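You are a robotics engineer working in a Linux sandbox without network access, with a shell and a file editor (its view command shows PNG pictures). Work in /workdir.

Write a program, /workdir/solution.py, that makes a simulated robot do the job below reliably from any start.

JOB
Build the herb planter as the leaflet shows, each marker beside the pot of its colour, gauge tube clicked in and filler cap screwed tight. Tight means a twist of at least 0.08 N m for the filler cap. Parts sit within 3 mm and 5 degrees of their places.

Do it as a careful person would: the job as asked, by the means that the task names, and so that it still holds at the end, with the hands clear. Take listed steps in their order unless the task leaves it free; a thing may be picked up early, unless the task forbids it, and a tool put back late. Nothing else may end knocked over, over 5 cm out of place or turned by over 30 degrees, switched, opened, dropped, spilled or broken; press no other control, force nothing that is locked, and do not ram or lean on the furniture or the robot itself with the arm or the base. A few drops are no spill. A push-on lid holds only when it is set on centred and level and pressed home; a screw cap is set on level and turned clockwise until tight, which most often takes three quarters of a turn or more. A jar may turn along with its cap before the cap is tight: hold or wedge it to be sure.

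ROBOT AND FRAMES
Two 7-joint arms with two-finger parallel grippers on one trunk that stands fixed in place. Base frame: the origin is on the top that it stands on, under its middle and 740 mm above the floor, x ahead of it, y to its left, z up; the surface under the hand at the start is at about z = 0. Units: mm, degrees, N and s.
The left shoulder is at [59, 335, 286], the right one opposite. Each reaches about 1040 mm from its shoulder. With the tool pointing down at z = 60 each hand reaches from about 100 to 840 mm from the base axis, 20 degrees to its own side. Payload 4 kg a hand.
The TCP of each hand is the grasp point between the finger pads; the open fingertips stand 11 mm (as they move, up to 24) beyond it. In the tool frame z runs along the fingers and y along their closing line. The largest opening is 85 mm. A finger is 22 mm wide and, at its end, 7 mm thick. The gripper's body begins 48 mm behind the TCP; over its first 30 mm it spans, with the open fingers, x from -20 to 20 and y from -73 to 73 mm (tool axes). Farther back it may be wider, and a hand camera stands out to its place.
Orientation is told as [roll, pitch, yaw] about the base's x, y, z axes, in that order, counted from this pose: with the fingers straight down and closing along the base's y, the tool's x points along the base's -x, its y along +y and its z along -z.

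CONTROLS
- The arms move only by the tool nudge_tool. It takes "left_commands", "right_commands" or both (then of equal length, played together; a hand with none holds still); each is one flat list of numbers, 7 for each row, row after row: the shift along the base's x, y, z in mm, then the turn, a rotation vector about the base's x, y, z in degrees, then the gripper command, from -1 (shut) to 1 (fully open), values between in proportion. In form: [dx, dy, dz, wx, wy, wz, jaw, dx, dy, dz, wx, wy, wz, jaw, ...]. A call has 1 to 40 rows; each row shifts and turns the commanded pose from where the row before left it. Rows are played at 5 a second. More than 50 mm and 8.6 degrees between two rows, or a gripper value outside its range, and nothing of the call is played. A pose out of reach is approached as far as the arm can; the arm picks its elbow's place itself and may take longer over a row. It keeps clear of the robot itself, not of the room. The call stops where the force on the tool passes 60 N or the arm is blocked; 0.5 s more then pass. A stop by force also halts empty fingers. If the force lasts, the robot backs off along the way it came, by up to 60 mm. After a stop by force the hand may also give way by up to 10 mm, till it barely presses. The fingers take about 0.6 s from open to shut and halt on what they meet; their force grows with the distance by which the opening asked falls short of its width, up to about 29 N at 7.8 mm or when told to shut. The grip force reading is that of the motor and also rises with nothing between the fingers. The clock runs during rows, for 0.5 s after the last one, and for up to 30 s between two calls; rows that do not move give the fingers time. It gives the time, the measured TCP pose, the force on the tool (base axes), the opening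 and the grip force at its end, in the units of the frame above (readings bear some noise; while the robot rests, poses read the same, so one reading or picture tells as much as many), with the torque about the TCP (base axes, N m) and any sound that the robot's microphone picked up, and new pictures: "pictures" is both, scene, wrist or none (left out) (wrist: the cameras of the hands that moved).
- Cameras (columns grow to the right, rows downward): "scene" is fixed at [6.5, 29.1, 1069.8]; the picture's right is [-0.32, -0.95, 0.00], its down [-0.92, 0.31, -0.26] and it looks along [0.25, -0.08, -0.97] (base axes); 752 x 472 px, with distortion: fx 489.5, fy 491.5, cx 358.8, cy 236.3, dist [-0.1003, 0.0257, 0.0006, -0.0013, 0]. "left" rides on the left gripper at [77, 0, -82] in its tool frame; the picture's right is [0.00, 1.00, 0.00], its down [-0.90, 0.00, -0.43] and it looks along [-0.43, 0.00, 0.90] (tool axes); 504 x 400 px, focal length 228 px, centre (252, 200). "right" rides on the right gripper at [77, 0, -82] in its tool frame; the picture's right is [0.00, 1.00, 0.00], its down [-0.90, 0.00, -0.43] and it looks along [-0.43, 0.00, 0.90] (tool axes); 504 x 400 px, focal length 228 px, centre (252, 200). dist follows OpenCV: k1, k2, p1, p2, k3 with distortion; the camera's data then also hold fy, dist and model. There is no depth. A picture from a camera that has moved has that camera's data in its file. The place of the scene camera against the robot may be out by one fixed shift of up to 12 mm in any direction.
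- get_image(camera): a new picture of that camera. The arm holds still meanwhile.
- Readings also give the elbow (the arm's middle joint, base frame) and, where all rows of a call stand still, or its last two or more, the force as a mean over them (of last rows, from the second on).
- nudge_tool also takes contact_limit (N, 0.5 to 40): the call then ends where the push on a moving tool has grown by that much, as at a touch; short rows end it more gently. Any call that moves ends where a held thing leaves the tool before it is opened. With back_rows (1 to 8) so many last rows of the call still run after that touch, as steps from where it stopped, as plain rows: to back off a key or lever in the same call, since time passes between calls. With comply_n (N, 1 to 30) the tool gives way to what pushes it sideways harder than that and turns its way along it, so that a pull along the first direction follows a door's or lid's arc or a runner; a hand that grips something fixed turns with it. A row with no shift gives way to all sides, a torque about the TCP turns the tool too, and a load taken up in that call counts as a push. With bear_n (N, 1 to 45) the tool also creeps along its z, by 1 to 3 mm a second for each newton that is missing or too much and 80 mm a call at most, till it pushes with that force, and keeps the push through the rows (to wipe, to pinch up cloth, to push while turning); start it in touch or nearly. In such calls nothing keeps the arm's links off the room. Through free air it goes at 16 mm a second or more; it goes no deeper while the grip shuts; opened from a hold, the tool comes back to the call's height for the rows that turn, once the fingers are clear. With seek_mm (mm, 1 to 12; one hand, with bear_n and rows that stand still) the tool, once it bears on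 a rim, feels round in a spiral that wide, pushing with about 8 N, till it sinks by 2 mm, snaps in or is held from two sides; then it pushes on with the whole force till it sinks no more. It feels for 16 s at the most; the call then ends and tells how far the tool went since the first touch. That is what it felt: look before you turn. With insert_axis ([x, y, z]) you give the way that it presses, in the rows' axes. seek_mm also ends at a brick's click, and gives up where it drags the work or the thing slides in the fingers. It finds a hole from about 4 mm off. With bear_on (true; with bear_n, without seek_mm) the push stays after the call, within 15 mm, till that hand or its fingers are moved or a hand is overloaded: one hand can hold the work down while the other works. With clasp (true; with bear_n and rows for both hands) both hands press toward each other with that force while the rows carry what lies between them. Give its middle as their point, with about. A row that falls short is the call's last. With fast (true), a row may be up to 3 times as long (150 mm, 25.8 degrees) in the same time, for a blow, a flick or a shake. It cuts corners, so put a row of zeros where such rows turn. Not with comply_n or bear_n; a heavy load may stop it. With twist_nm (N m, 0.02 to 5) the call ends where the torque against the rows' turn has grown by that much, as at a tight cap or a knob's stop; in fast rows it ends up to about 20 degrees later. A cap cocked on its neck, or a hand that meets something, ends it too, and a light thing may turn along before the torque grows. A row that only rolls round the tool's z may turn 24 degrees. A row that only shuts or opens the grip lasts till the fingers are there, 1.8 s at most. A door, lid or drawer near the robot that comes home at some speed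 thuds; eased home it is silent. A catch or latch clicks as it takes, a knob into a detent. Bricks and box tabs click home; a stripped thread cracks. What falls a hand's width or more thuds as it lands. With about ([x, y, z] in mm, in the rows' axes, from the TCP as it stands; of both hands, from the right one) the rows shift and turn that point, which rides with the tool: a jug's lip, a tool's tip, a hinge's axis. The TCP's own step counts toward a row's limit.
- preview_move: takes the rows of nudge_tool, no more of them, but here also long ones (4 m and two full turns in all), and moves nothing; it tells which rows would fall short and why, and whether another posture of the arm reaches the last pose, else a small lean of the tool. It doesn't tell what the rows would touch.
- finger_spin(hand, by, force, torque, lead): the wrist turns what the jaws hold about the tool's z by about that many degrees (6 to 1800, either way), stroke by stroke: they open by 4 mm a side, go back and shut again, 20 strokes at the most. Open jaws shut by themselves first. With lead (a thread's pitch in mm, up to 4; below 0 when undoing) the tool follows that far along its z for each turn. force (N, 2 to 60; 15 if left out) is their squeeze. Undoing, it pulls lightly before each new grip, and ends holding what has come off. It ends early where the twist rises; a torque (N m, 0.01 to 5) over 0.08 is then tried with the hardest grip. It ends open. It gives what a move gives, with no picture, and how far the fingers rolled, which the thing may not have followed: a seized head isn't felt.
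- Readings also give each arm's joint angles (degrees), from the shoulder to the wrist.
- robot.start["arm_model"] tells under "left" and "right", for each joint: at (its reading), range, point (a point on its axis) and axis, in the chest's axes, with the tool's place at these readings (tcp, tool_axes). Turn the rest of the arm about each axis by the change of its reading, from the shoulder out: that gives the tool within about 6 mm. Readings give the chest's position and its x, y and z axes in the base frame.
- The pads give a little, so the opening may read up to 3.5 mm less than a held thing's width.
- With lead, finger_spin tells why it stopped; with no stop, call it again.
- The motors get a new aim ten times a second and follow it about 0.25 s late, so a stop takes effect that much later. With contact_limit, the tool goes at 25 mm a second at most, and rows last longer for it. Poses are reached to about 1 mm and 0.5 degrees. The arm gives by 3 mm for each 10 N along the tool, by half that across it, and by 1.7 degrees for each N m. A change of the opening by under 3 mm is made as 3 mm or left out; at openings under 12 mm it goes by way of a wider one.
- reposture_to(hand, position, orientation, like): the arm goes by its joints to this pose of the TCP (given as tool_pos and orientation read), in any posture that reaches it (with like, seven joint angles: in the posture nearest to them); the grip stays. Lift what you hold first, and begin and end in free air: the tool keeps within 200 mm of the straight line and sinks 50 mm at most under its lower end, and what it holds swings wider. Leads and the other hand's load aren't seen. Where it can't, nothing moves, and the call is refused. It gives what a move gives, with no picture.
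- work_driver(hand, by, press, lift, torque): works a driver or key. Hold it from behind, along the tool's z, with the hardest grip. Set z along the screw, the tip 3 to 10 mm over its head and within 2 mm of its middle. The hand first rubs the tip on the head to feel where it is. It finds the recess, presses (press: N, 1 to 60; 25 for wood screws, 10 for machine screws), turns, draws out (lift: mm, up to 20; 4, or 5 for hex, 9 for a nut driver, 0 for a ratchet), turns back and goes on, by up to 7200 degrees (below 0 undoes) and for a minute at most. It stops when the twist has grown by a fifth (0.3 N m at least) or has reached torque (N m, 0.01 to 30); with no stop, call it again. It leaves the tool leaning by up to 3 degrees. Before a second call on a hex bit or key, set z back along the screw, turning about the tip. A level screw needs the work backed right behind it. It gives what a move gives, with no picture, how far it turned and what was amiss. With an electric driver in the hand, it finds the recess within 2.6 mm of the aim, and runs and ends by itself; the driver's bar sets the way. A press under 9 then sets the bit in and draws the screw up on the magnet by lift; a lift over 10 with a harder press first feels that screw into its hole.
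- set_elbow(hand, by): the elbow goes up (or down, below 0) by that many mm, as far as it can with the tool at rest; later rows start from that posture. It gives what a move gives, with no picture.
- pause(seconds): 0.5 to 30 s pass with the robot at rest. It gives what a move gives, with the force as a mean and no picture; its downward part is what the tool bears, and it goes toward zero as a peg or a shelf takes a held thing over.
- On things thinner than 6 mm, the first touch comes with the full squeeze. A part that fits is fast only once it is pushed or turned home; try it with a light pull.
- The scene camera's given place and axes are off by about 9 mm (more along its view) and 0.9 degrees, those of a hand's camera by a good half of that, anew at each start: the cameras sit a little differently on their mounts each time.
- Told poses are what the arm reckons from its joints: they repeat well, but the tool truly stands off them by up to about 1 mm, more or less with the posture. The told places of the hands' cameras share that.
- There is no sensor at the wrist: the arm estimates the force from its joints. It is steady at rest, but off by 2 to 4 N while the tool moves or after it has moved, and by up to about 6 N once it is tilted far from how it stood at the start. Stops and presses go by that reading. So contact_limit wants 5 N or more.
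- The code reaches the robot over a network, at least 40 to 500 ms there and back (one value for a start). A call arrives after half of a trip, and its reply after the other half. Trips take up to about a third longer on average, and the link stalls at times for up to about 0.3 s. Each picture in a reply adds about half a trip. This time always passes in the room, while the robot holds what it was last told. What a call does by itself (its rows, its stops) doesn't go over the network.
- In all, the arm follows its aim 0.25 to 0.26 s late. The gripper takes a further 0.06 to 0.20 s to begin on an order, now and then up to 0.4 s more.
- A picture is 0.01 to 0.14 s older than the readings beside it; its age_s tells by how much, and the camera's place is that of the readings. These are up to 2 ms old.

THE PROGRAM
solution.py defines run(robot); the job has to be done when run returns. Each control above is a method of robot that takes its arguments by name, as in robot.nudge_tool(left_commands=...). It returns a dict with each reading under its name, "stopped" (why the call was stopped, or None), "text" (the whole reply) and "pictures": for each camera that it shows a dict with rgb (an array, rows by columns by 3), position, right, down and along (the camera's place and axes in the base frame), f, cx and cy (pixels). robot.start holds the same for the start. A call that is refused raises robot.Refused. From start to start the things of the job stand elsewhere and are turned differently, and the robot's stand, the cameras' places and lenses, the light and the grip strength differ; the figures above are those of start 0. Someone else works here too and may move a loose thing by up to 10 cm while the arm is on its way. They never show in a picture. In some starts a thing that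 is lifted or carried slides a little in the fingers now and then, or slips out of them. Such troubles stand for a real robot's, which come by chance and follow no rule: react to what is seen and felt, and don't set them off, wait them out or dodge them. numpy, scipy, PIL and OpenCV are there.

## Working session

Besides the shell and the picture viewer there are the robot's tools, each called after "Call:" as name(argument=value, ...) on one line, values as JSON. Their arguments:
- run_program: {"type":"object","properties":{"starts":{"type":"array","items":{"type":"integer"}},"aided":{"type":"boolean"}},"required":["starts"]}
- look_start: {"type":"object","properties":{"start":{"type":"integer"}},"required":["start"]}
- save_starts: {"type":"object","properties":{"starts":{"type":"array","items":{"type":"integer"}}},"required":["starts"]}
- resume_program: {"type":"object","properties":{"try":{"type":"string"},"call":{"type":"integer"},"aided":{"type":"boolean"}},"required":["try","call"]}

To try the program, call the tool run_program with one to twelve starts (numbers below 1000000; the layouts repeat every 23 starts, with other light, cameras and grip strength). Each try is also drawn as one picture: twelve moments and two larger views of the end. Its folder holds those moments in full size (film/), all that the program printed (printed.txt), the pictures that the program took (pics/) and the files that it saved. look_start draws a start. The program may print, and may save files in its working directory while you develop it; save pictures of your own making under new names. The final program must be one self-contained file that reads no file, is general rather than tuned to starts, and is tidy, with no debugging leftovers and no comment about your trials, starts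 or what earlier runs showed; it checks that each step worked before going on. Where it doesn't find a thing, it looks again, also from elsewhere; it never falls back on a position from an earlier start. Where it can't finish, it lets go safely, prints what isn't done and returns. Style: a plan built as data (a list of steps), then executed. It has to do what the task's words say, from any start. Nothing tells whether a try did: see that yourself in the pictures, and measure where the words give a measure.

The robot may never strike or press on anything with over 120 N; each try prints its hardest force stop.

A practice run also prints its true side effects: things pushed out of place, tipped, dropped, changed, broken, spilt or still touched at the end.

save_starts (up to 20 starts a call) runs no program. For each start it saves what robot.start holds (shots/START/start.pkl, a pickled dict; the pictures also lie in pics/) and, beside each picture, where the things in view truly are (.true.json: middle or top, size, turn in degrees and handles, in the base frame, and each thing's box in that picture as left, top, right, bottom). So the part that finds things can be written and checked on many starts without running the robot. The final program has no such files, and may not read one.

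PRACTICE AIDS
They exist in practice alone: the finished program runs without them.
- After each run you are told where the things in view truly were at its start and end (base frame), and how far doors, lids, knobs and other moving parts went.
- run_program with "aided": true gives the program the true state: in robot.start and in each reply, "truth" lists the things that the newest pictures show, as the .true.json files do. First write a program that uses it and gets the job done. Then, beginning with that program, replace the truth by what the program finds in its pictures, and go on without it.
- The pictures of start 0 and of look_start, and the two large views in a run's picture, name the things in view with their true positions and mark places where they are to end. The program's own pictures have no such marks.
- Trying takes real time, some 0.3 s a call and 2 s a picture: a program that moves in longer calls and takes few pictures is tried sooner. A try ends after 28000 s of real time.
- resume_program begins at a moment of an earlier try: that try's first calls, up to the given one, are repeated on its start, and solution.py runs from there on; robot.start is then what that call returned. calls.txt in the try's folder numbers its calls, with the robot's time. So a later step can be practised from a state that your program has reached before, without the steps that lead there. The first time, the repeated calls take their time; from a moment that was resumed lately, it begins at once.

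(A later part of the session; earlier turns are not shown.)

```bash
cd /workdir && cat src/70_job.py
```

```text
# ---------------------------------------------------------------- handling

TOUCH = 6.0
LEAD, PRESS, TIGHT = 3.0, 3.0, 0.14     # the cap's thread in mm a turn, mm of push on it, and the twist to reach in N m
PECKS = [vec(np.cos(a), np.sin(a), 0) * r for r, angles in ((1.2, (0, 180, 60, 240, 120, 300)), (2.3, range(0, 360, 60)))
         for a in np.radians(angles)]


class Builder(Planner):
    """Picks parts up and builds them in."""

    def refit(self, thing, views):
        """Fit a thing, with all that is built into it, to the pictures; gives the share of its edges that they show."""
        kind, parts = thing.kind, [part for part in self.things if part.host is thing and part.kind is not TANK]
        shape = Shape().join(kind.shape, vec(0, 0, 0))
        for part in parts:
            shape.join(part.kind.shape, part.place.p)
        spread = (3, 3, 1.5, kind.askew, kind.askew, 3 if kind.period or thing.pose.tilt > 30 else 0)
        was = thing.place  #dbg
        thing.place, support = refine(shape, thing.pose, views, spread, blockers=self.shapes(thing, *parts), pivot=kind.pivot)
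        log("    refit", thing, len(views), "support %.2f" % support, "moved", six(was, thing.place), "z %.1f" % thing.place.p[2])  #dbg
        snap("refit_%s" % thing, views[-1:], [(shape, thing.place)], blockers=self.shapes(thing, *parts))  #dbg
        return support

    def look_at(self, arm, tool, spot):
        """A view of spot with the hand turned as tool."""
        relief = self.skyline()
        self.travel(arm, self.vantage(arm, tool, spot, relief, self.load(arm)), relief, self.load(arm))
        mark(arm, "vantage")  #dbg
        return self.look(arm)

    def approach(self, hold):
        """Look at a thing from aside and from just above; gives the rise from which the fingers can go down round it."""
        arm, thing, kind = hold.arm, hold.thing, hold.thing.kind
        self.take_turn(arm)
        planned = thing.pose
        views = [self.look_at(arm, hold.tool_for(planned), planned(kind.pivot))]
        self.refit(thing, views)
        share = edge_share(kind.shape, thing.pose, views, self.shapes(thing))
        log("    judge %.2f (%.2f)" % (share, judge(kind, thing.colour, thing.pose, views, self.shapes(thing))))  #dbg
        if share < kind.sure + 0.1:
            self.ghosts.append((kind, planned(kind.pivot)))
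            raise Lost(thing, planned(kind.pivot))
        thing.place = max(spins(kind, thing.pose), key=lambda pose: likeness(pose, planned))
        if np.linalg.norm(thing.pose(kind.pivot) - planned(kind.pivot)) > 8 or likeness(thing.pose, planned) < 2.97:
            raise Trouble(f"the {thing} is not where it was")

        arm.opening = hold.opening
        top = thing.pose(kind.hull)[:, 2].max()
        rise = top + 8 - hold.tool_for(thing.pose)(hand_points(round(hold.width)))[:, 2].min()
        self.travel(arm, hold.tool_for(thing.pose).raised(rise), self.skyline())
        mark(arm, "over")  #dbg
        views.append(self.look(arm))
        self.refit(thing, views)
        share = edge_share(kind.shape, thing.pose, views[-1:], self.shapes(thing))
        log("    share %.2f" % share)  #dbg
        told_truth(self.robot, thing.pose(kind.pivot), thing.pose)  #dbg
        if share < 0.2:
            raise Lost(thing, planned(kind.pivot))
        return rise

    def grasp(self, hold):
        arm, thing = hold.arm, hold.thing
        rise = self.approach(hold)
        tool = hold.tool_for(thing.pose)
        arm.move(tool.raised(rise), step=5)
        left = arm.feel(tool, 10)
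        if left > 3:
            raise Trouble(f"the fingers met something beside the {thing}")
        arm.opening = 0.0
        arm.play([], hold=4, picture=True)
        mark(arm, "shut")  #dbg
        log("    shut on %.1f" % arm.width, "left %.1f" % left, six(tool, arm.told()))  #dbg
        if not hold.narrowest < arm.width < hold.width + 2.5:
            width = arm.width
            arm.grip(hold.opening)
            raise Trouble(f"the fingers shut to {width:.0f} mm on the {thing}")
        view = self.look(arm)
        hold.inside = hold.inside.shifted(((view.tool.inv() @ thing.pose).p - hold.inside.p) * (1, 0, 1))   # the pads centre it
        hold.seen = self.fit_in_hand(hold, hold.inside, view, (3, 2, 1.5, 1.5), self.shapes(thing))[0]
        self.hold, thing.place = hold, None
        free = refine(thing.kind.shape, view.tool @ hold.inside, [view], (0.01, 2, 0, 0, 0, 0), (3, 2, 1.5, 1.5), self.shapes(thing), view.tool.R)  #dbg
        log("    in hand support %.2f" % free[1], "y %.1f" % ((view.tool.inv() @ free[0]).p - hold.inside.p)[1], six(hold.inside, hold.seen))  #dbg
        snap("shut_%s" % thing, [view], [(thing.kind.shape, view.tool @ hold.inside)])  #dbg

    @staticmethod
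    def fit_in_hand(hold, inside, view, radii, blockers=()):
        """The pose in the tool's frame that the picture shows of a held part, free to slide down between the pads."""
        kind, pose = hold.thing.kind, view.tool @ inside
        if hold.level and kind is not DECK:
            pose, support = refine(kind.shape, pose, [view], (0, 0, 5, 0, 0, 0), radii, blockers, pose.R)
        else:
            pad = inside.inv()(vec(0, 0, fingertip(hold.width) - PAD_DEPTH))
            pose, support = refine(kind.shape, pose, [view], (2, 0.3, 4, 0, 5, 0), radii, blockers, view.tool.R, pad)
        return view.tool.inv() @ pose, support

    def watch_hold(self, view):
        """See whether the held part has slid; gives the view without it."""
        hold = self.hold
        shape = hold.thing.kind.shape
        before = refine(shape, view.tool @ hold.seen, [view], (0,) * 6, (1.5,))[1]
        seen, support = self.fit_in_hand(hold, hold.seen, view, (8, 6, 4, 3, 2, 1.5))
        slid = seen @ hold.seen.inv() @ hold.inside
        log("    held %.2f / %.2f" % (before, support), "width", hold.arm.width, six(hold.inside, slid))  #dbg
        shift = (hold.inside.inv() @ slid).p
        if support > before + 0.12 and np.linalg.norm(shift) > 1 and not (hold.level and shift[2] > 0):
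            log("    SLID")  #dbg
            snap("slid_%s" % hold.thing, [view], [(shape, view.tool @ seen), (shape, view.tool @ hold.seen)])  #dbg
            hold.inside, hold.seen = slid, seen
        return view.without([(shape, view.tool @ hold.inside)])

    def aim_for(self, goals, relief, dislike=lambda tool: 0):
        """Which of the goals suits the arm, and how far over it the held part is clear of all else."""
        hold = self.hold
        cost, which = self.best_goal(hold, goals, relief, dislike)
        if cost == np.inf:
            hold.troubles += 1
            raise Trouble(f"the {hold.thing} cannot be set down as it is held")
        tool = hold.tool_for(goals[which])
        rise = 7 - min(0, relief.headroom(tool(np.vstack(hold.load)), 4).min())
        log("    goal cost %.2f rise %.0f" % (cost, rise), hold.arm.inverse(tool)[0])  #dbg
        return which, rise

    def hover(self, step):
        """Bring the held part just over its seat; gives the seat, turned as suits the arm, and the rise above it."""
        hold, host = self.hold, step.host
        arm = hold.arm
        self.take_turn(arm)
        seats = spins(hold.thing.kind, step.seat)
        dislike = (lambda tool: -arm.inverse(tool)[0][6] / 100) if step.finish == "screw" else (lambda tool: 0)
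        which, rise = self.aim_for([host.pose @ seat for seat in seats], self.relief(), dislike)
        seat, views = seats[which], []
        if hold.thing.kind is not DECK:
            views.append(self.watch_hold(self.look_at(arm, hold.tool_for(host.pose @ seat), (host.pose @ seat).p + UP * rise)))
            if self.refit(host, views) < 0.35:
                raise Lost(host, host.pose.p)
        self.travel(arm, hold.tool_for(host.pose @ seat).raised(rise), self.skyline(), hold.load)
        mark(arm, "hover")  #dbg
        views.append(self.watch_hold(self.look(arm)))
        if hold.thing.kind is not DECK:
            self.refit(host, views)
        return seat, rise

    def insert(self, step):
        """Lower the held part into its seat; where it meets a rim, try again a little aside."""
        hold = self.hold
        arm = hold.arm
        seat, rise = self.hover(step)
        for shift in [vec(0, 0, 0)] + PECKS:
            tool = hold.tool_for(step.host.pose @ seat)
            target = tool.shifted(turn([0, 0, heading(tool.R[:, 1]) - 90]) @ shift)
            arm.move(Pose(arm.aim.R, (*arm.aim.p[:2], target.p[2] + rise)), target.raised(rise), step=5)
            left = arm.feel(target.raised(-6), TOUCH) - 6
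            log("    lowered", shift, "left %.1f" % left, "off", six(target, arm.told()), "F", arm.read("ft_force"))  #dbg
            if arm.width < hold.narrowest:
                raise Trouble(f"the {hold.thing} has left the fingers")
            if left < -5:
                raise Lost(step.host, step.host.pose.p)
            if left < step.slack:
                return seat
            rise = min(rise, left + 4)
        raise Trouble(f"the {hold.thing} does not go in")

    def click(self):
        """Press the held part home."""
        arm = self.hold.arm
        z = arm.told().p[2]  #dbg
        arm.feel(arm.aim.raised(-20), 30, 1.5)
        log("    pressed by %.1f" % (z - arm.told().p[2]), arm.read("ft_force"), [k for k in arm.reply if not k.startswith(("left", "right"))])  #dbg
        if "click" not in arm.reply["text"]:
            raise Trouble(f"the {self.hold.thing} has not clicked in")

    def room_to_roll(self, way, relief):
        """By how many degrees the hand can roll about the upright, clockwise (way -1) or back (way 1)."""
        hold = self.hold
        for angle in range(0, 250, 10):
            tool = hold.arm.aim.spun(way * (angle + 10)).raised(25)
            if way * hold.arm.inverse(tool)[0][6] > 125 or self.rate(hold.arm, tool, hold.width, hold.width + 12, relief) > 5.5:
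                break
        return angle

    def twist(self, angle, **options):
        """Roll clockwise, pressing lightly and following the thread; gives the reason if it was stopped."""
        arm = self.hold.arm
        start = arm.aim.raised(arm.told().p[2] - arm.aim.p[2] - PRESS)
        turns = np.linspace(0, angle, int(np.ceil(angle / 4)) + 1)
        stopped = arm.play([start.spun(-a).raised(-a * LEAD / 360) for a in turns], hold=2, **options)
        log("    twist %.0f" % angle, "z %.1f" % arm.told().p[2], arm.joints, "T %.2f" % arm.read("ft_torque")[2], arm.read("ft_force"), "STOP" * bool(stopped))  #dbg
        return stopped

    def unhand(self):
        """Open the fingers round the cap; gives the twist that they held against it."""
        arm = self.hold.arm
        held = arm.read("ft_torque")[2]
        arm.play([arm.aim.raised(arm.told().p[2] - arm.aim.p[2])], hold=0)
        arm.grip(self.hold.width + 12)
        log("    unhand %.2f" % (held - arm.read("ft_torque")[2]), "z %.1f" % arm.told().p[2])  #dbg
        return held - arm.read("ft_torque")[2]

    def screw(self):
        """Turn the held cap clockwise, stroke by stroke, until it withstands a good twist."""
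        arm, relief = self.hold.arm, self.relief()
        slack = arm.read("ft_torque")[2]
        for _ in range(32):
            room = self.room_to_roll(-1, relief)
            if room < 20:
                self.unhand()
                back = self.room_to_roll(1, relief)
                if back < 30:
                    raise Trouble(f"the hand has no room to turn the {self.hold.thing}")
                arm.move(arm.aim.spun(back / 2), arm.aim.spun(back))
            elif self.twist(min(room, 60), twist_nm=0.15) or arm.read("ft_torque")[2] > slack + 0.15:
                self.twist(3)
                if self.unhand() > TIGHT:
                    return
            else:
                continue
            slack = arm.read("ft_torque")[2]
            arm.grip(0)
        raise Trouble(f"the {self.hold.thing} does not come tight")

    def release(self):
        """Let go and rise; gives a view of the part that was held."""
        hold = self.hold
        arm = hold.arm
        hold.thing.place, self.hold = arm.told() @ hold.inside, None
        arm.grip(hold.width + NARROW)
        log("    open T %.2f" % arm.read("ft_torque")[2])  #dbg
        arm.move(arm.aim.raised(16), arm.aim.raised(50), step=12, picture=True)
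        mark(arm, "after")  #dbg
        return self.look(arm)

    def set_down(self, rest):
        """Set the held part down on the table."""
        hold = self.hold
        arm, thing = hold.arm, hold.thing
        self.take_turn(arm)
        goals = [rest] if rest.tilt > 30 else spins(thing.kind, rest)
        which, rise = self.aim_for(goals, self.relief())
        self.travel(arm, hold.tool_for(goals[which]).raised(rise + 10), self.skyline(), hold.load)
        self.watch_hold(self.look(arm))
        left = arm.feel(hold.tool_for(goals[which]).raised(-6), TOUCH) - 6
        log("    set down, left %.1f" % left)  #dbg
        if left > 5:
            raise Trouble(f"something is in the way of the {thing}")
        view = self.release()
        thing.place = rest
        snap("aside_%s" % thing, [view], [(thing.kind.shape, rest)])  #dbg

    def put_away(self):
        """Set the held part down on a free spot, upright if it can be."""
        hold, relief = self.hold, self.relief()
        kind = hold.thing.kind
        for lying, spot in itertools.product((False, True)[:1 + bool(kind.lying)], self.free_spots(relief, hold.arm.aim.p)):
            for rest in rests(kind, spot, lying):
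                if self.best_goal(hold, [rest] if lying else spins(kind, rest), relief)[0] < 2:
                    return self.set_down(rest)
        raise Trouble(f"there is no room to set the {hold.thing} down")

    def fetch(self, step):
        """Take a step's part in a hold that suits its seat, by way of the table where that is needed."""
        thing = step.part
        for _ in range(3):
            hold, rest = self.route(thing, spins(thing.kind, step.host.pose @ step.seat))
            log("  ", hold.arm.name, "at", thing.pose.p, "lean %.0f" % (180 - hold.tool_for(thing.pose).tilt), "opening", hold.opening, hold.arm.inverse(hold.tool_for(thing.pose))[0])  #dbg
            self.grasp(hold)
            hold.arm.move(hold.arm.aim.raised(24), step=8)
            if rest is None:
                return
            self.set_down(rest)
        raise Trouble(f"no grasp takes the {thing} to its place")

    def build_in(self, step):
        thing, host = step.part, step.host
        if step.placed is None:
            if self.hold is None:
                self.fetch(step)
            step.placed = self.insert(step)
        else:
            holds = self.holds(thing, thing.pose, self.relief(thing))
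            if not holds:
                raise Trouble(f"the {thing} cannot be reached in its place")
            self.grasp(holds[0][1])
        try:
            if step.finish:
                getattr(self, step.finish)()
        finally:
            view = self.release()
        if step.finish == "screw":
            self.settle(host, thing.pose.p, view)
        goal = host.pose @ step.placed
        pose, support = refine(thing.kind.shape, goal, [view], (2, 2, 2, 2, 2, 2), blockers=self.shapes(thing), pivot=thing.kind.pivot)
        log("    check support %.2f judge %.2f" % (support, judge(thing.kind, thing.colour, pose, [view], self.shapes(thing))), six(goal, pose), "felt", six(goal, thing.place))  #dbg
        told_truth(self.robot, goal.p, host.pose)  #dbg
        snap("after_%s" % thing, [view], [(thing.kind.shape, goal)], blockers=self.shapes(thing))  #dbg
        thing.built = True
        if thing.kind is DECK:
            thing.place, host.host, host.place = goal, thing, step.seat.inv()
        else:
            thing.host, thing.place = host, step.seat

    def settle(self, host, centre, view):
        """Find the host again, which may have turned along about this centre."""
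        turned = [nudged(host.pose, vec(0, 0, 0, 0, 0, -angle), host.pose.inv()(centre), np.eye(3)) for angle in range(0, 70, 2)]
        fits = [refine(host.kind.shape, pose, [view], (3, 3, 0, 0, 0, 2), (8, 5, 3, 2), self.shapes(*self.things)) for pose in turned]
        log("    settled", six(host.pose, max(fits, key=lambda fit: fit[1])[0]), "%.2f" % max(f[1] for f in fits))  #dbg
        host.place = max(fits, key=lambda fit: fit[1])[0]

    def recover(self, trouble):
        """Get back to a known state after a trouble."""
        hold = self.hold
        if hold and hold.arm.grip(0) < hold.narrowest:
            self.hold = None
            log("  DROPPED at", hold.arm.told().p)  #dbg
            return self.hunt(hold.thing, hold.arm.told().p)
        if isinstance(trouble, Lost):
            self.hunt(trouble.thing, trouble.around)
        if hold:
            hold.troubles += 1
            if hold.troubles > 1:
                self.put_away()

    def carry_out(self, step, attempts=8):
        trouble = None
        for _ in range(attempts):
            try:
                if trouble:
                    self.recover(trouble)
                if self.hold is None and step.part.place is None:
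                    self.hunt(step.part, self.table.p)
                return self.build_in(step)
            except Trouble as new:
                log("  TROUBLE", new)  #dbg
                trouble = new
        raise trouble
```

```bash
cd /workdir && cat src/10_geom.py src/20_parts.py src/80_plan.py
```

```text
import copy
import functools
import itertools
from dataclasses import dataclass

import cv2
import numpy as np
from scipy import ndimage
from scipy.spatial.transform import Rotation

# ---------------------------------------------------------------- frames

UP = np.array([0.0, 0.0, 1.0])
TOOL_DOWN = np.diag([-1.0, 1.0, -1.0])


def vec(*values):
    return np.array(values, float)


def unit(v):
    return v / np.maximum(np.linalg.norm(v, axis=-1, keepdims=True), 1e-9)


def wrap(angle, period=360.0):
    return (angle + period / 2) % period - period / 2


def heading(v):
    return float(np.degrees(np.arctan2(v[1], v[0])))


def angle_between(a, b):
    return float(np.degrees(np.arccos(np.clip(unit(a) @ unit(b), -1, 1))))


def turn(rotvec):
    """Rotation matrix of a rotation vector in degrees."""
    return cv2.Rodrigues(np.radians(np.asarray(rotvec, float)))[0]


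def rotvec_of(matrix):
    return Rotation.from_matrix(matrix).as_rotvec(degrees=True)


class Pose:
    """A rigid placement: rotation matrix R and position p."""

    def __init__(self, R=None, p=(0, 0, 0)):
        self.R = np.eye(3) if R is None else np.asarray(R, float)
        self.p = np.asarray(p, float)

    def __matmul__(self, other):
        return Pose(self.R @ other.R, self.R @ other.p + self.p)

    def __call__(self, points):
        return np.asarray(points, float) @ self.R.T + self.p

    def inv(self):
        return Pose(self.R.T, -self.R.T @ self.p)

    def shifted(self, shift):
        return Pose(self.R, self.p + shift)

    def raised(self, dz):
        return self.shifted(UP * dz)

    def spun(self, angle):
        """Turned about the upright through its own place."""
        return Pose(turn(UP * angle) @ self.R, self.p)

    @property
    def yaw(self):
        return heading(self.R[:, 0])

    @property
    def tilt(self):
        return angle_between(self.R[:, 2], UP)


def likeness(a, b):
    """3 where two poses are turned alike, less the more they differ."""
    return np.trace(a.R @ b.R.T)


def upright(x, y, z=0.0, yaw=0.0):
    return Pose(turn([0, 0, yaw]), (x, y, z))


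def tool_pose(p, yaw, pitch=0.0):
    """Fingers down, leaned about their closing line by pitch, then turned by yaw."""
    return Pose(turn([0, 0, yaw]) @ turn([0, pitch, 0]) @ TOOL_DOWN, p)


# ---------------------------------------------------------------- shapes

class Shape:
    """A part as upright cones and boxes, with the edges that a camera can see of it."""

    def __init__(self, step=3.0):
        self.step = step
        self.cones, self.boxes, self.flanks = [], [], []
        self.points, self.tangents = np.zeros((0, 3)), np.zeros((0, 3))

    def _add(self, points, tangents):
        self.points = np.vstack([self.points, points])
        self.tangents = np.vstack([self.tangents, tangents])
        return self

    def ring(self, r, z, at=(0, 0), count=None):
        count = count or int(np.clip(2 * np.pi * r / self.step, 16, 48))
        a = np.arange(count) * 2 * np.pi / count
        c, s = np.cos(a), np.sin(a)
        return self._add(np.c_[at[0] + r * c, at[1] + r * s, z + 0 * a], np.c_[-s, c, 0 * a])

    def line(self, a, b, count=None):
        a, b = vec(*a), vec(*b)
        count = count or int(np.clip(np.linalg.norm(b - a) / self.step, 2, 36))
        t = (np.arange(count)[:, None] + 1.0) / (count + 1)
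        return self._add(a + t * (b - a), np.tile(unit(b - a), (count, 1)))

    def rectangle(self, hx, hy, z, at=(0, 0), corner=0.0):
        x, y = at
        for s in (-1, 1):
            self.line((x - hx + corner, y + s * hy, z), (x + hx - corner, y + s * hy, z))
            self.line((x + s * hx, y - hy + corner, z), (x + s * hx, y + hy - corner, z))
        return self

    def cone(self, z0, z1, r0, r1=None, at=(0, 0), rings=(True, True), solid=True, edges=True):
        r1 = r0 if r1 is None else r1
        self.flanks.append((*at, z0, z1, r0, r1, int(np.clip(round((z1 - z0) / self.step), 1, 16)) * edges))
        if solid:
            self.cones.append((*at, z0, z1, min(r0, r1)))
        for wanted, r, z in zip(rings, (r0, r1), (z0, z1)):
            if wanted:
                self.ring(r, z, at)
        return self

    def box(self, z0, z1, hx, hy, at=(0, 0), edges=True):
        x, y = at
        self.boxes.append((x - hx, y - hy, z0, x + hx, y + hy, z1))
        if edges:
            self.rectangle(hx, hy, z0, at).rectangle(hx, hy, z1, at)
            for sx in (-hx, hx):
                for sy in (-hy, hy):
                    self.line((x + sx, y + sy, z0), (x + sx, y + sy, z1))
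        return self

    def join(self, other, offset):
        """Take in another shape, shifted by offset."""
        x, y, z = offset
        self.flanks += [(a + x, b + y, z0 + z, z1 + z, *rest) for a, b, z0, z1, *rest in other.flanks]
        self.cones += [(a + x, b + y, z0 + z, z1 + z, r) for a, b, z0, z1, r in other.cones]
        self.boxes += [tuple(np.add(box, (x, y, z, x, y, z))) for box in other.boxes]
        return self._add(other.points + offset, other.tangents)

    def lumps(self):
        """Points round each of the shape's cones and boxes."""
        a = np.arange(16) * np.pi / 8
        cones = [np.vstack([np.c_[x + r * np.cos(a), y + r * np.sin(a), z + 0 * a] for z, r in ((z0, r0), (z1, r1))])
                 for x, y, z0, z1, r0, r1, _ in self.flanks]
        return cones + [np.array(list(itertools.product(*zip(box[:3], box[3:])))) for box in self.boxes]

    def outline(self, eye):
        """Edge points and their directions as seen from eye, all in the part's frame."""
        flanks = np.reshape(self.flanks, (-1, 7))
        counts = flanks[:, 6].astype(int)
        x, y, z0, z1, r0, r1, count = np.repeat(flanks, counts, axis=0).T
        share = (np.arange(len(x)) - np.repeat(np.cumsum(counts) - counts, counts) + 0.5) / count
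        slope, z, r = (r1 - r0) / (z1 - z0), z0 + share * (z1 - z0), r0 + share * (r1 - r0)
        half = np.arccos(np.clip((r0 + slope * (eye[2] - z0)) / np.maximum(np.hypot(eye[0] - x, eye[1] - y), 1e-6), -1, 1))
        points, tangents = [self.points], [self.tangents]
        for a in np.arctan2(eye[1] - y, eye[0] - x) + np.outer((-1, 1), half):
            points.append(np.column_stack([x + r * np.cos(a), y + r * np.sin(a), z]))
            tangents.append(unit(np.column_stack([slope * np.cos(a), slope * np.sin(a), np.ones_like(a)])))
        return np.vstack(points), np.vstack(tangents)

    def hides(self, points, eye, skin=0.25):
        """Which points the solids hide from eye, all in the part's frame."""
        ray = eye - points
        ray = np.where(np.abs(ray) < 1e-6, 1e-6, ray)
        boxes = np.reshape(self.boxes, (-1, 1, 6))
        a, b = (boxes[..., :3] + skin - points) / ray, (boxes[..., 3:] - skin - points) / ray
        hidden = (np.maximum(np.minimum(a, b).max(2), 0) < np.minimum(np.maximum(a, b).min(2), 1)).any(0)
        flat = (ray[:, :2] ** 2).sum(1)
        for x, y, z0, z1, r in self.cones:
            off = points[:, :2] - (x, y)
            mid = -(off * ray[:, :2]).sum(1) / flat
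            reach = np.sqrt(np.maximum(mid ** 2 - ((off ** 2).sum(1) - (r - skin) ** 2) / flat, 0))
            a, b = (z0 + skin - points[:, 2]) / ray[:, 2], (z1 - skin - points[:, 2]) / ray[:, 2]
            hidden |= (np.maximum(np.maximum(np.minimum(a, b), mid - reach), 0)
                       < np.minimum(np.minimum(np.maximum(a, b), mid + reach), 1))
        return hidden


# ---------------------------------------------------------------- the planter, as the leaflet shows it

POT_HOLES = {"green": (-70, 40), "purple": (10, 40), "yellow": (-70, -40), "orange": (10, -40)}
MARKER_HOLES = {"green": (-34, 73), "purple": (46, 73), "yellow": (-34, -73), "orange": (46, -73)}
GAUGE_HOLE, FILLER_NECK = (78, 45), (78, -40)
TANK_FLOOR, SOCKET_TOP, TANK_RIM, DECK_LIP, DECK_TOP = 4.0, 16.0, 60.0, 7.0, 12.0


def tank_shape():
    shape = Shape(6).rectangle(115, 88, TANK_RIM, corner=8).rectangle(112.4, 85.4, TANK_RIM, corner=8)
    shape.rectangle(115, 88, 0, corner=8).box(0, TANK_FLOOR, 112, 85, edges=False)
    for side in (-1, 1):
        shape.box(0, TANK_RIM, 1.3, 88, (side * 113.7, 0), False).box(0, TANK_RIM, 115, 1.3, (0, side * 86.7), False)
    shape.step = 3
    for at, bore in [(at, 6.55) for at in POT_HOLES.values()] + [(GAUGE_HOLE, 10.0)]:
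        shape.cone(TANK_FLOOR, SOCKET_TOP, bore + 2.9, at=at).ring(bore, SOCKET_TOP, at)
    return shape


def deck_shape():
    shape = Shape(5).rectangle(115, 88, DECK_TOP, corner=8).box(0, DECK_TOP, 115, 88, edges=False)
    for at in POT_HOLES.values():
        shape.ring(24.7, DECK_TOP, at)
    for at in MARKER_HOLES.values():
        shape.ring(3.4, DECK_TOP, at, 10)
    shape.ring(11.3, DECK_TOP, GAUGE_HOLE).cone(DECK_TOP, 22, 14.8, at=FILLER_NECK, rings=(False, True))
    return shape.ring(12.1, 22, FILLER_NECK).box(DECK_TOP, 32, 45, 6, edges=False)


def leaflet_shape():
    shape = Shape(10)
    for a, b in (((0, -212, 0), (0, 212, 0)), ((0, -212, 298), (0, 212, 298)),
                 ((0, -212, 0), (0, -212, 298)), ((0, 212, 0), (0, 212, 298))):
        shape.line(a, b)
    for z0, z1 in itertools.pairwise([*range(0, 40, 4), *range(40, 301, 10)]):
        shape.box(z0, z1, 4, 214, (4, 0), False)
    return shape


def circle(r, z, count=8):
    a = np.arange(count) * 2 * np.pi / count
    return np.c_[r * np.cos(a), r * np.sin(a), z + 0 * a]


def on_axis(*heights):
    return np.outer(heights, UP)


def patch(xs, ys, z):
    return vec(*[(x, y, z) for x in xs for y in ys])


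@dataclass
class Grip:
    """A way for the fingers to take a part."""
    width: float
    at: float                                   # how far down a standing part the fingertips go; the place along a lying one
    leans: tuple = (0, 12, -12, 25, -25)        # of the tool, about the line that the fingers close along
    offsets: tuple = (0,)                       # sideways
    yaw: float = 0                              # 0 closes along the part's y, 90 along its x
    cost: float = 0


@dataclass(eq=False)
class Kind:
    """What is known of a sort of part. Its frame has its origin under its foot and z up along it."""
    name: str
    shape: Shape
    core: float                 # height of the point by which it is looked for
    spots: np.ndarray           # points that show its colour
    sure: float                 # score from which it counts as seen
    step: float                 # mm between the places tried in a search
    period: float = 0           # turn about z after which it looks the same; 0 if round
    grips: tuple = ()
    lying: tuple = ()           # (tilt, height of the core) of each way it may lie, the usual one first
    lying_grips: tuple = ()
    askew: float = 0            # degrees by which it may rest askew

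    @property
    def pivot(self):
        return UP * self.core

    @property
    def hull(self):
        return np.vstack(self.shape.lumps())


LEAFLET = leaflet_shape()
TABLE = Shape(25).rectangle(405, 600, 0)
STAND = Shape().cone(0, 100, 52).box(60, 125, 98, 28, (-8, 0)).cone(0, 260, 50, at=(60, 330)).cone(0, 260, 50, at=(60, -330))

TANK = Kind("tank", tank_shape(), 60, patch((-100, -50, 0, 50, 100), (-74, 0, 74), 60), 0.35, 6, 360)
DECK = Kind("deck", deck_shape(), 12, patch((-105, -30, 50, 105), (-78, -8, 8, 78), 12), 0.3, 6, 360,
            grips=(Grip(12, 16, (0, 10, -10, 20, -20, 30, -30)),))
FLOAT_RACK = Kind("float rack", Shape(6).box(0, 14, 125, 24.7), 14, patch(range(-112, 113, 32), (-17, 17), 14), 0.3, 5, 180)
MARKER_RACK = Kind("marker rack", Shape(6).box(0, 19, 111, 15.7), 19, patch(range(-98, 99, 28), (-9, 9), 19), 0.3, 5, 180)
WICK = Kind("wick", Shape(2.5).cone(1, 44.5, 6), 30, on_axis(25, 33, 39, 44), 0.3, 2,
            grips=(Grip(12, 26),), lying=((90, 6),), lying_grips=(Grip(12, 33),))
FLOAT = Kind("float", Shape(2.5).cone(0, 19, 9).cone(19, 25, 9, 3, rings=(False, False)).cone(25, 79.6, 2.8, rings=(False, True)),
             58, on_axis(40, 50, 60, 70, 77), 0.3, 2, grips=(Grip(5.6, 60),), lying=((90, 9),), lying_grips=(Grip(5.6, 62),))
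CAP = Kind("filler cap", Shape(3).cone(0, 15.3, 20.3), 8, circle(13, 12), 0.35, 3,
           grips=(Grip(40.6, 4.5, (0,)), Grip(40.6, 4.5, (12, -12), cost=3)))
TUBE = Kind("gauge tube", Shape(2.5).cone(0, 6.5, 9.4, 10.5, rings=(True, False)).cone(6.5, 10.2, 14.7)
            .cone(10.2, 56, 10.3, rings=(False, False)).cone(56, 64.4, 10.6), 33, on_axis(4, 9, 20, 33, 45, 60), 0.45, 2.5,
            grips=(Grip(21, 44),), lying=((95.2, 13.2),), lying_grips=(Grip(20.4, 40),))
POT = Kind("pot", Shape(4).cone(0, 28.4, 19.7, 25, rings=(True, False)).cone(28.4, 46.2, 28.5).ring(25.2, 46.2)
           .cone(46.2, 71, 14, rings=(False, False), solid=False, edges=False), 30, circle(27, 45, 12), 0.35, 3,
           grips=(Grip(57, 34, (0, 12, -12, 24, -24, 34, -34)),))
DOME = Kind("dome", Shape(3).cone(0, 36.5, 24.2, rings=(True, False), solid=False)
            .cone(36.5, 40.5, 24.2, 19.9, rings=(False, False), solid=False)
            .cone(40.5, 44.5, 19.9, 15.5, rings=(False, False), solid=False).cone(44.5, 57, 6.8),
            25, np.vstack([circle(14, 20, 6), on_axis(50, 56)]), 0.42, 2.5, grips=(Grip(13.6, 46),))
MARKER = Kind("marker", Shape(2).cone(0, 15, 2.8, rings=(True, False)).cone(15, 17.5, 5.5)
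              .cone(17.5, 37.4, 2.8, rings=(False, False)).box(37.4, 54.4, 14.8, 2.4), 46,
              vec((-10, 0, 47), (10, 0, 47), (0, 0, 42), (0, 0, 52), (0, 0, 28), (0, 0, 16)), 0.3, 2, 180,
              grips=(Grip(4.8, 40, (0, 10, -10), (0, 4, -4)), Grip(4.8, 44, (0, 9, -9, 18, -18, 28, -28), (0, 4, -4), cost=0.5),
                     Grip(29.6, 39, offsets=(0, 5, -5), yaw=90, cost=1)),
              lying=((94, 3.5), (76, 14)), lying_grips=(Grip(29.6, 46, yaw=90), Grip(11, 20, cost=1), Grip(11, 16, cost=1)), askew=3)


# ---------------------------------------------------------------- the job

@dataclass
class Step:
    part: Thing
    host: Thing
    seat: Pose                  # where the part ends, in the host's frame
    slack: float = 3.0          # how far above its seat the part may come to rest when it is lowered
    finish: str = ""
    placed: Pose = None         # the seat as the part was turned when it went in


def make_plan():
    """The leaflet's steps in their order, and all the things on the table, the easiest to see first."""
    tank, deck = Thing(TANK, "pale"), Thing(DECK, "pale")
    steps = [Step(Thing(WICK, "felt"), tank, upright(*at, TANK_FLOOR), 8) for at in POT_HOLES.values()]
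    steps += [Step(Thing(FLOAT, "red"), tank, upright(*GAUGE_HOLE, TANK_FLOOR), 8),
              Step(deck, tank, upright(0, 0, TANK_RIM - DECK_LIP)),
              Step(Thing(CAP, "blue"), deck, upright(*FILLER_NECK, DECK_TOP), 8.5, "screw"),
              Step(Thing(TUBE, "pale"), deck, upright(*GAUGE_HOLE, DECK_TOP - 6.5), 5, "click")]
    steps += [Step(Thing(POT, colour), deck, upright(*at, DECK_TOP - 28.4), 6) for colour, at in POT_HOLES.items()]
    steps += [Step(Thing(DOME, "pale"), deck, upright(*at, DECK_TOP + 14), 6) for at in POT_HOLES.values()]
    steps += [Step(Thing(MARKER, colour), deck, upright(*at, DECK_TOP - 15), 6) for colour, at in MARKER_HOLES.items()]
    things = [tank, Thing(FLOAT_RACK, "wood"), Thing(MARKER_RACK, "wood")] + [step.part for step in steps]
    order = [TANK, DECK, FLOAT_RACK, MARKER_RACK, POT, CAP, FLOAT, DOME, TUBE, MARKER, WICK]
    return steps, sorted(things, key=lambda thing: order.index(thing.kind))
```

```bash
cd /workdir && cat src/50_room.py src/55_table.py src/65_grasp.py
```

```text
# ---------------------------------------------------------------- the room and ways through it

CELL, MAP_CORNER, MAP_CELLS = 2.0, vec(-400, -1200), (750, 1200)
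WALL, ARMS_APART = 3000.0, 110.0
RISES = (0, 20, 40, 60, 80, 110, 150, 210, 280)
DETOURS = ((), (0.5,), (0, 1))      # at which shares of a swing the arm passes its stretched posture


class Relief:
    """How high things stand over each spot of the table."""

    def __init__(self, table, placed_shapes, least=0.0):
        self.heights = np.full(MAP_CELLS, least, np.float32)
        self.grown = {}
        for lump in Shape().cone(0, 400, 52, at=(60, 330)).cone(0, 400, 52, at=(60, -330)).box(0, WALL, 190, 40, (-210, 0)).lumps():
            self.add(lump)
        self.heights[:, :self.cells(table(vec(0, -600, 0)))[1]] = WALL
        self.heights[:self.cells(vec(-200, 0))[0]] = WALL
        self.heights[self.cells(table(vec(420, 0, 0)))[0]:] = np.maximum(self.heights[-1], 230)
        for shape, pose in placed_shapes:
            for lump in shape.lumps():
                self.add(pose(lump))

    @staticmethod
    def cells(points):
        index = np.clip(np.rint((points[..., :2] - MAP_CORNER) / CELL), 0, np.subtract(MAP_CELLS, 1)).astype(int)
        return index[..., 0], index[..., 1]

    def add(self, lump):
        rows, columns = self.cells(lump)
        patch = self.heights[rows.min():rows.max() + 1, columns.min():columns.max() + 1]
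        inside = np.zeros(patch.shape, np.uint8)
        cv2.fillConvexPoly(inside, cv2.convexHull(np.int32(np.c_[columns - columns.min(), rows - rows.min()])), 1)
        np.maximum(patch, inside * np.float32(lump[:, 2].max()), out=patch)

    def headroom(self, points, margin):
        """How far each point is above all that stands within margin of it."""
        if margin not in self.grown:
            reach = int(round(margin / CELL))
            square = round(0.36 * reach)
            grown = cv2.dilate(self.heights, np.ones((2 * square + 1,) * 2, np.uint8))
            self.grown[margin] = cv2.dilate(grown, cv2.getStructuringElement(cv2.MORPH_CROSS, (3, 3)), iterations=reach - square)
        return points[..., 2] - self.grown[margin][self.cells(points)]


def bones(arm, joints):
    """Points along the arm from the shoulder to the fingers; it is about 50 mm thick round them."""
    elbow, wrist, tool = arm.forward(joints)
    chain = [arm.shoulder, elbow, wrist, tool(vec(0, 0, -120))]
    t = np.linspace(0, 1, 9)[:, None]
    hand = tool([[70, 0, -100], [0, 30, -60], [0, -30, -60], [0, 0, -20]])
    return np.vstack([a + t * (b - a) for a, b in zip(chain, chain[1:])] + [hand])


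class Mover:
    """Takes the hands from place to place, clear of the things on the table and of each other."""

    def __init__(self, robot):
        self.robot = robot
        self.arms = [Arm(robot, name) for name in ("right", "left")]

    def other(self, arm):
        return self.arms[arm is self.arms[0]]

    def leeway(self, arm, joints, relief, other_joints=PARKED):
        """How much nearer the arm might come to the other one; below 0 where it meets that or anything else."""
        own = bones(arm, joints)
        if relief.headroom(own[12:27], 52).min() < 52 or relief.headroom(own[4:12], 70).min() < -400:
            return -1.0
        return np.linalg.norm(own[:, None] - bones(self.other(arm), other_joints), axis=2).min() - ARMS_APART

    def is_free(self, arm, joints, relief, load=()):
        tool = arm.forward(joints)[2]
        points = np.vstack([hand_points(round(arm.width))[::3], *load])
        return relief.headroom(tool(points), 14).min() > 15 and self.leeway(arm, joints, relief, self.other(arm).joints) > 0

    def way_is_free(self, arm, postures, relief, load):
        for start, end in zip(postures, postures[1:]):
            steps = np.linspace(start, end, int(np.abs((end - start) * vec(1, 1, 1, 1, .5, .7, .3)).max() / 2) + 3)
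            if not all(self.is_free(arm, joints, relief, load) for joints in steps[1:]):
                return False
        return True

    def swing(self, arm, target, depth=0):
        """Go by the joints; a way that the robot refuses is taken in halves, and at last in straight pieces."""
        try:
            arm.swing(target)
        except self.robot.Refused:
            log("   refused", arm.joints, arm.inverse(target), target.p)  #dbg
            if depth == 2:
                return arm.move(target)
            self.swing(arm, arm.forward((arm.joints + arm.inverse(target)[0]) / 2)[2], depth + 1)
            self.swing(arm, target, depth + 1)

    def travel(self, arm, target, relief, load=()):
        """Go up as far as needed, across, and down to target. load holds points of what the hand carries."""
        near = np.linalg.norm((target.p - arm.aim.p)[:2]) < 160 and likeness(target, arm.aim) > 2.9
        for shares, (up, down) in itertools.product(DETOURS, sorted(itertools.product(RISES, repeat=2), key=sum)):
            start, end = arm.aim.raised(up), target.raised(down)
            (first, first_strain), (last, strain) = arm.inverse(start) if up else (arm.joints, 0), arm.inverse(end)
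            detour = [STRETCHED + (first + share * (last - first)) * vec(1, 0, 0, 0, 0, 0, 1) for share in shares]
            if (max(first_strain, strain) < 1.3 and self.is_free(arm, first, relief, load) and self.is_free(arm, last, relief, load)
                    and self.way_is_free(arm, [first, *detour, last], relief, load)):
                if near and not detour:
                    return arm.move(*[start] * (up > 0), *[end] * (down > 0), target, picture=True)
                if up:
                    arm.move(start)
                for pose in [arm.forward(joints)[2] for joints in detour] + [end]:
                    self.swing(arm, pose)
                return arm.move(target, picture=True) if down else None
        raise Trouble(f"the {arm.name} arm has no free way")

    def viewpoint(self, arm, spot, distance, relief, dislike=lambda yaw: 0):
        """The easiest pose from which the hand's camera looks down on spot, if there is one."""
        options = []
        for yaw, pitch in itertools.product(range(0, 360, 15), (10, -5, 25, -20, 40)):
            R = tool_pose((0, 0, 0), yaw, pitch).R
            pose = Pose(R, spot - R @ (distance * turn([0, -10, 0])[:, 2] + arm.mount.p))
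            joints, strain = arm.inverse(pose)
            if strain < 0.9:
                cost = 2 * strain + abs(pitch - 10) / 25 + np.abs(joints - arm.joints).max() / 300 + dislike(yaw)
                options.append((cost, pose, joints))
        for _, pose, joints in sorted(options, key=lambda option: option[0]):
            if relief.headroom(pose(hand_points(85)), 28).min() > 22 and self.leeway(arm, joints, relief) > 25:
                return pose
        return None


def find_furniture(views):
    """The table and the leaflet that stands on it, from pictures that overlook them."""
    shifts = grid(300, 360, -400, 400, 8)
    table = Pose(p=shifts[edge_scores(TABLE, Pose(), shifts, views, 16).argmax()])
    table, _ = refine(TABLE, table, views, (20, 20, 0, 0, 0, 0))
    shifts = grid(100, 300, -200, 200, 8) + table.p
    leaning = [Pose(turn([0, 0, yaw]) @ turn([0, 30, 0])) for yaw in range(-8, 9, 2)]
    scores = np.array([edge_scores(LEAFLET, pose, shifts, views, 12) for pose in leaning])
    which, where = np.unravel_index(scores.argmax(), scores.shape)
    leaflet, _ = refine(LEAFLET, leaning[which].shifted(shifts[where]), views, (20, 20, 0, 0, 0, 3))
    return table, leaflet


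# ---------------------------------------------------------------- choosing how to hold things

FINGER_HALF, PAD_DEPTH = 11.0, 8.0
CLEARANCES = ((12, 0), (8, 0.2), (6, 0.5), (4, 1.2), (2, 3), (0, 6))    # room beside the fingers in mm, and its cost
WIDE, NARROW = 20.0, 9.0                                        # by how much the fingers open round a part
STEEPEST_LEAN = 50.0


@dataclass
class Hold:
    arm: Arm
    thing: Thing
    inside: Pose                # the thing's pose in the tool's frame
    width: float
    opening: float
    seen: Pose = None           # that pose as the hand's camera makes it out
    level: bool = True          # whether the thing stood upright when it was taken
    troubles: int = 0

    @property
    def narrowest(self):
        """The least opening that the fingers read while they have the thing."""
        return max(self.width - 4, 1.5)

    def tool_for(self, pose):
        """The tool's pose that gives the thing this one; over a lying thing the fingertips keep off the table."""
        tool = pose @ self.inside.inv()
        lowest = min(tool(hand_points(round(self.width + gap)))[:, 2].min() for gap in (0, NARROW))
        return tool.raised(max(0, 1.2 - lowest) * (pose.tilt > 30))

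    @property
    def load(self):
        return [self.inside(lump) for lump in self.thing.kind.shape.lumps()]


def spins(kind, pose):
    """The poses in which a part looks as it does in this one."""
    return [pose @ upright(0, 0, 0, yaw) for yaw in np.arange(0, 360, kind.period or 15)]


def rests(kind, spot, lying):
    """Poses in which a part may stand or lie on a spot."""
    tilt, height = kind.lying[0] if lying else (0, kind.core)
    turns = [turn([0, 0, yaw]) @ turn([tilt, 0, 0]) for yaw in range(0, 360 if lying else max(int(kind.period), 1), 30)]
    return [Pose(R, spot + UP * height - R @ kind.pivot) for R in turns]


def standing_grasps(kind, pose):
    for grip in kind.grips:
        for lean, offset in itertools.product(grip.leans, grip.offsets):
            R = tool_pose((0, 0, 0), 0, lean).R
            pad = vec(offset, 0, grip.at + FINGER_HALF * abs(R[0, 2]) - PAD_DEPTH * R[2, 2])
            local = Pose(R, pad - R[:, 2] * (fingertip(grip.width) - PAD_DEPTH))
            tools = [pose @ upright(0, 0, 0, grip.yaw + yaw) @ local for yaw in range(0, 360, 180 if kind.period else 15)]
            for alike in [[tool] for tool in tools] if kind.period else [tools]:
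                yield alike, grip.width, grip.cost + abs(lean) / 20 + abs(offset) / 20


def lying_grasps(kind, pose):
    floor = pose(kind.hull)[:, 2].min()
    for grip, side, lean in itertools.product(kind.lying_grips, (1, -1), range(-40, 61, 10)):
        if grip.yaw == 0 or abs(pose.R[2, 0]) < 0.12:
            R = tool_pose((0, 0, 0), heading(side * pose.R[:, 2]), side * lean).R
            tips = pose(UP * grip.at) + R[:, 2] * PAD_DEPTH
            tips[2] = max(tips[2], floor * (floor > 3) + 1.5 + FINGER_HALF * abs(R[2, 0]))
            yield [Pose(R, tips - R[:, 2] * fingertip(grip.width))], grip.width, grip.cost + (lean / 90) ** 2


def grasps(kind, pose):
    """Tool poses that take a part as it rests, in groups that hold it alike, each with its width and its cost."""
    return (standing_grasps if pose.tilt < 30 else lying_grasps)(kind, pose)


def overhead(tool, points):
    """The tool raised so far that these points of it are above any loose part."""
    return tool.raised(max(80, TALLEST_PART + 25 - tool(points)[:, 2].min()))


class Planner(Bench):
    """Finds the arm and the grasp that suit both ends of a part's way."""

    def rate(self, arm, tool, width, opening, relief):
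        """The cost of holding the tool at this pose and of coming down to it; inf if that cannot be done."""
        joints, strain = arm.inverse(tool)
        if strain > 1:
            return np.inf
        hand = np.vstack([hand_points(round(width)), hand_points(round(opening))])
        above = overhead(tool, hand)
        joints_above, strain_above = arm.inverse(above)
        leeway = min(self.leeway(arm, joints, relief), self.leeway(arm, joints_above, relief))
        if strain_above > 1.15 or leeway < 2 or relief.headroom(above(hand), 14).min() < -10:
            return np.inf
        fingers, body = tool(hand[hand[:, 2] > -35]), tool(hand[hand[:, 2] <= -35])
        for margin, cost in CLEARANCES:
            if relief.headroom(fingers, margin).min() > 0.5 and relief.headroom(body, margin + 6).min() > 6:
                return cost + 2 * strain + max(0, 2.5 - leeway / 16) + np.abs(joints - arm.joints).max() / 600
        return np.inf

    def best_goal(self, hold, goals, relief, dislike=lambda tool: 0):
        """The cost of the easiest goal to set a held part down at, and its number."""
        tools = [hold.tool_for(goal) for goal in goals]
        lean = (180 - tools[0].tilt) / STEEPEST_LEAN
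        if lean > 1:
            return np.inf, 0
        costs = [self.rate(hold.arm, tool, hold.width, hold.width + NARROW, relief) + dislike(tool) for tool in tools]
        return min(costs) + lean ** 2, int(np.argmin(costs))

    def holds(self, thing, pose, relief):
        """The ways to pick a thing up from a pose, each with its cost, the best first."""
        found = []
        for arm, (tools, width, cost) in itertools.product(self.arms, grasps(thing.kind, pose)):
            cost += 0.3 * (np.abs(arm.joints - PARKED).max() < 8)
            options = [(self.rate(arm, tool, width, width + gap, relief) + 0.4 * (gap == NARROW), width + gap, tool)
                       for tool in tools for gap in (WIDE, NARROW)]
            extra, opening, tool = min(options, key=lambda option: option[0])
            if extra < np.inf:
                found.append((cost + extra, Hold(arm, thing, tool.inv() @ pose, width, opening, level=pose.tilt < 30)))
        return sorted(found, key=lambda entry: entry[0])

    def choose(self, holds, goals, relief):
        """The best of the holds for taking its thing to one of the goals, with its cost."""
        best = np.inf, None
        for cost, hold in holds:
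            if cost < best[0]:
                best = min(best, (cost + self.best_goal(hold, goals, relief)[0], hold), key=lambda entry: entry[0])
        return best

    def free_spots(self, relief, near):
        """Spots on the table with room all round, the roomiest and nearest first."""
        spots = self.table(grid(-240, 240, -480, 480, 30))
        room = sum(relief.headroom(spots, margin) > -1 for margin in (56, 76, 96))
        chosen = []
        for i in np.argsort(np.linalg.norm((spots - near)[:, :2], axis=1) - 250 * room):
            if room[i] and all(np.linalg.norm(spots[i] - other) > 70 for other in chosen):
                chosen.append(spots[i])
        return chosen[:12]

    def stopover(self, thing, holds, goals, relief):
        """A hold and a pose on the table from which the thing goes on more easily: standing if it can, else lying."""
        kind, best = thing.kind, (np.inf, None, None)
        for lying in (False, True)[:1 + (thing.pose.tilt > 30)]:
            for spot in self.free_spots(relief, thing.pose.p):
                for rest in rests(kind, spot, lying):
                    cost, hold = self.choose(holds, [rest] if lying else spins(kind, rest), relief)
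                    if cost < best[0]:
                        onward = self.holds(thing, rest, relief)
                        further = self.choose(onward, goals, relief)[0]
                        if lying and further == np.inf:
                            further = 3 + self.choose(onward, spins(kind, upright(*spot)), relief)[0]
                        best = min(best, (cost + further, hold, rest), key=lambda entry: entry[0])
                if best[0] < holds[0][0] + 2:
                    break
            if best[1]:
                log("   stopover cost %.2f" % best[0], best[2].p, "yaw %.0f tilt %.0f" % (best[2].yaw, best[2].tilt))  #dbg
                return best[1:]
        raise Trouble(f"no grasp takes the {thing} to its place")

    def route(self, thing, goals):
        """How to hold a thing, and where to set it down first if no hold takes it to one of the goals."""
        relief = self.relief(thing)
        holds = self.holds(thing, thing.pose, relief)
        if not holds:
            raise Lost(thing, thing.pose.p)
        cost, hold = self.choose(holds, goals, relief)
        log("   direct cost %.2f" % cost)  #dbg
        return (hold, None) if hold else self.stopover(thing, holds, goals, relief)

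    def vantage(self, arm, tool, spot, relief, load=()):
        """A pose turned as tool from which the camera sees spot past the fingers, from a little aside."""
        above = overhead(tool, np.vstack([hand_points(round(arm.width)), *load]))
        for ray in ((0, 0, 1), (-0.3, 0, 1), (-0.3, 0.35, 1), (-0.3, -0.35, 1), (-0.5, 0.5, 1), (-0.5, -0.5, 1), (-0.45, 0, 1)):
            sight = tool.R @ unit(vec(*ray))
            for distance in range(130, 300, 15) if 15 < angle_between(sight, -UP) < 57 else ():
                pose = Pose(tool.R, spot - distance * sight - tool.R @ arm.mount.p)
                joints, strain = arm.inverse(pose)
                onward = [joints, arm.inverse(Pose(tool.R, (*tool.p[:2], max(pose.p[2], above.p[2]))))[0]]
                if (strain < 1.1 and self.leeway(arm, joints, relief) > 25 and self.is_free(arm, joints, relief, load)
                        and self.way_is_free(arm, onward, relief, load)):
                    return pose
        return above
```

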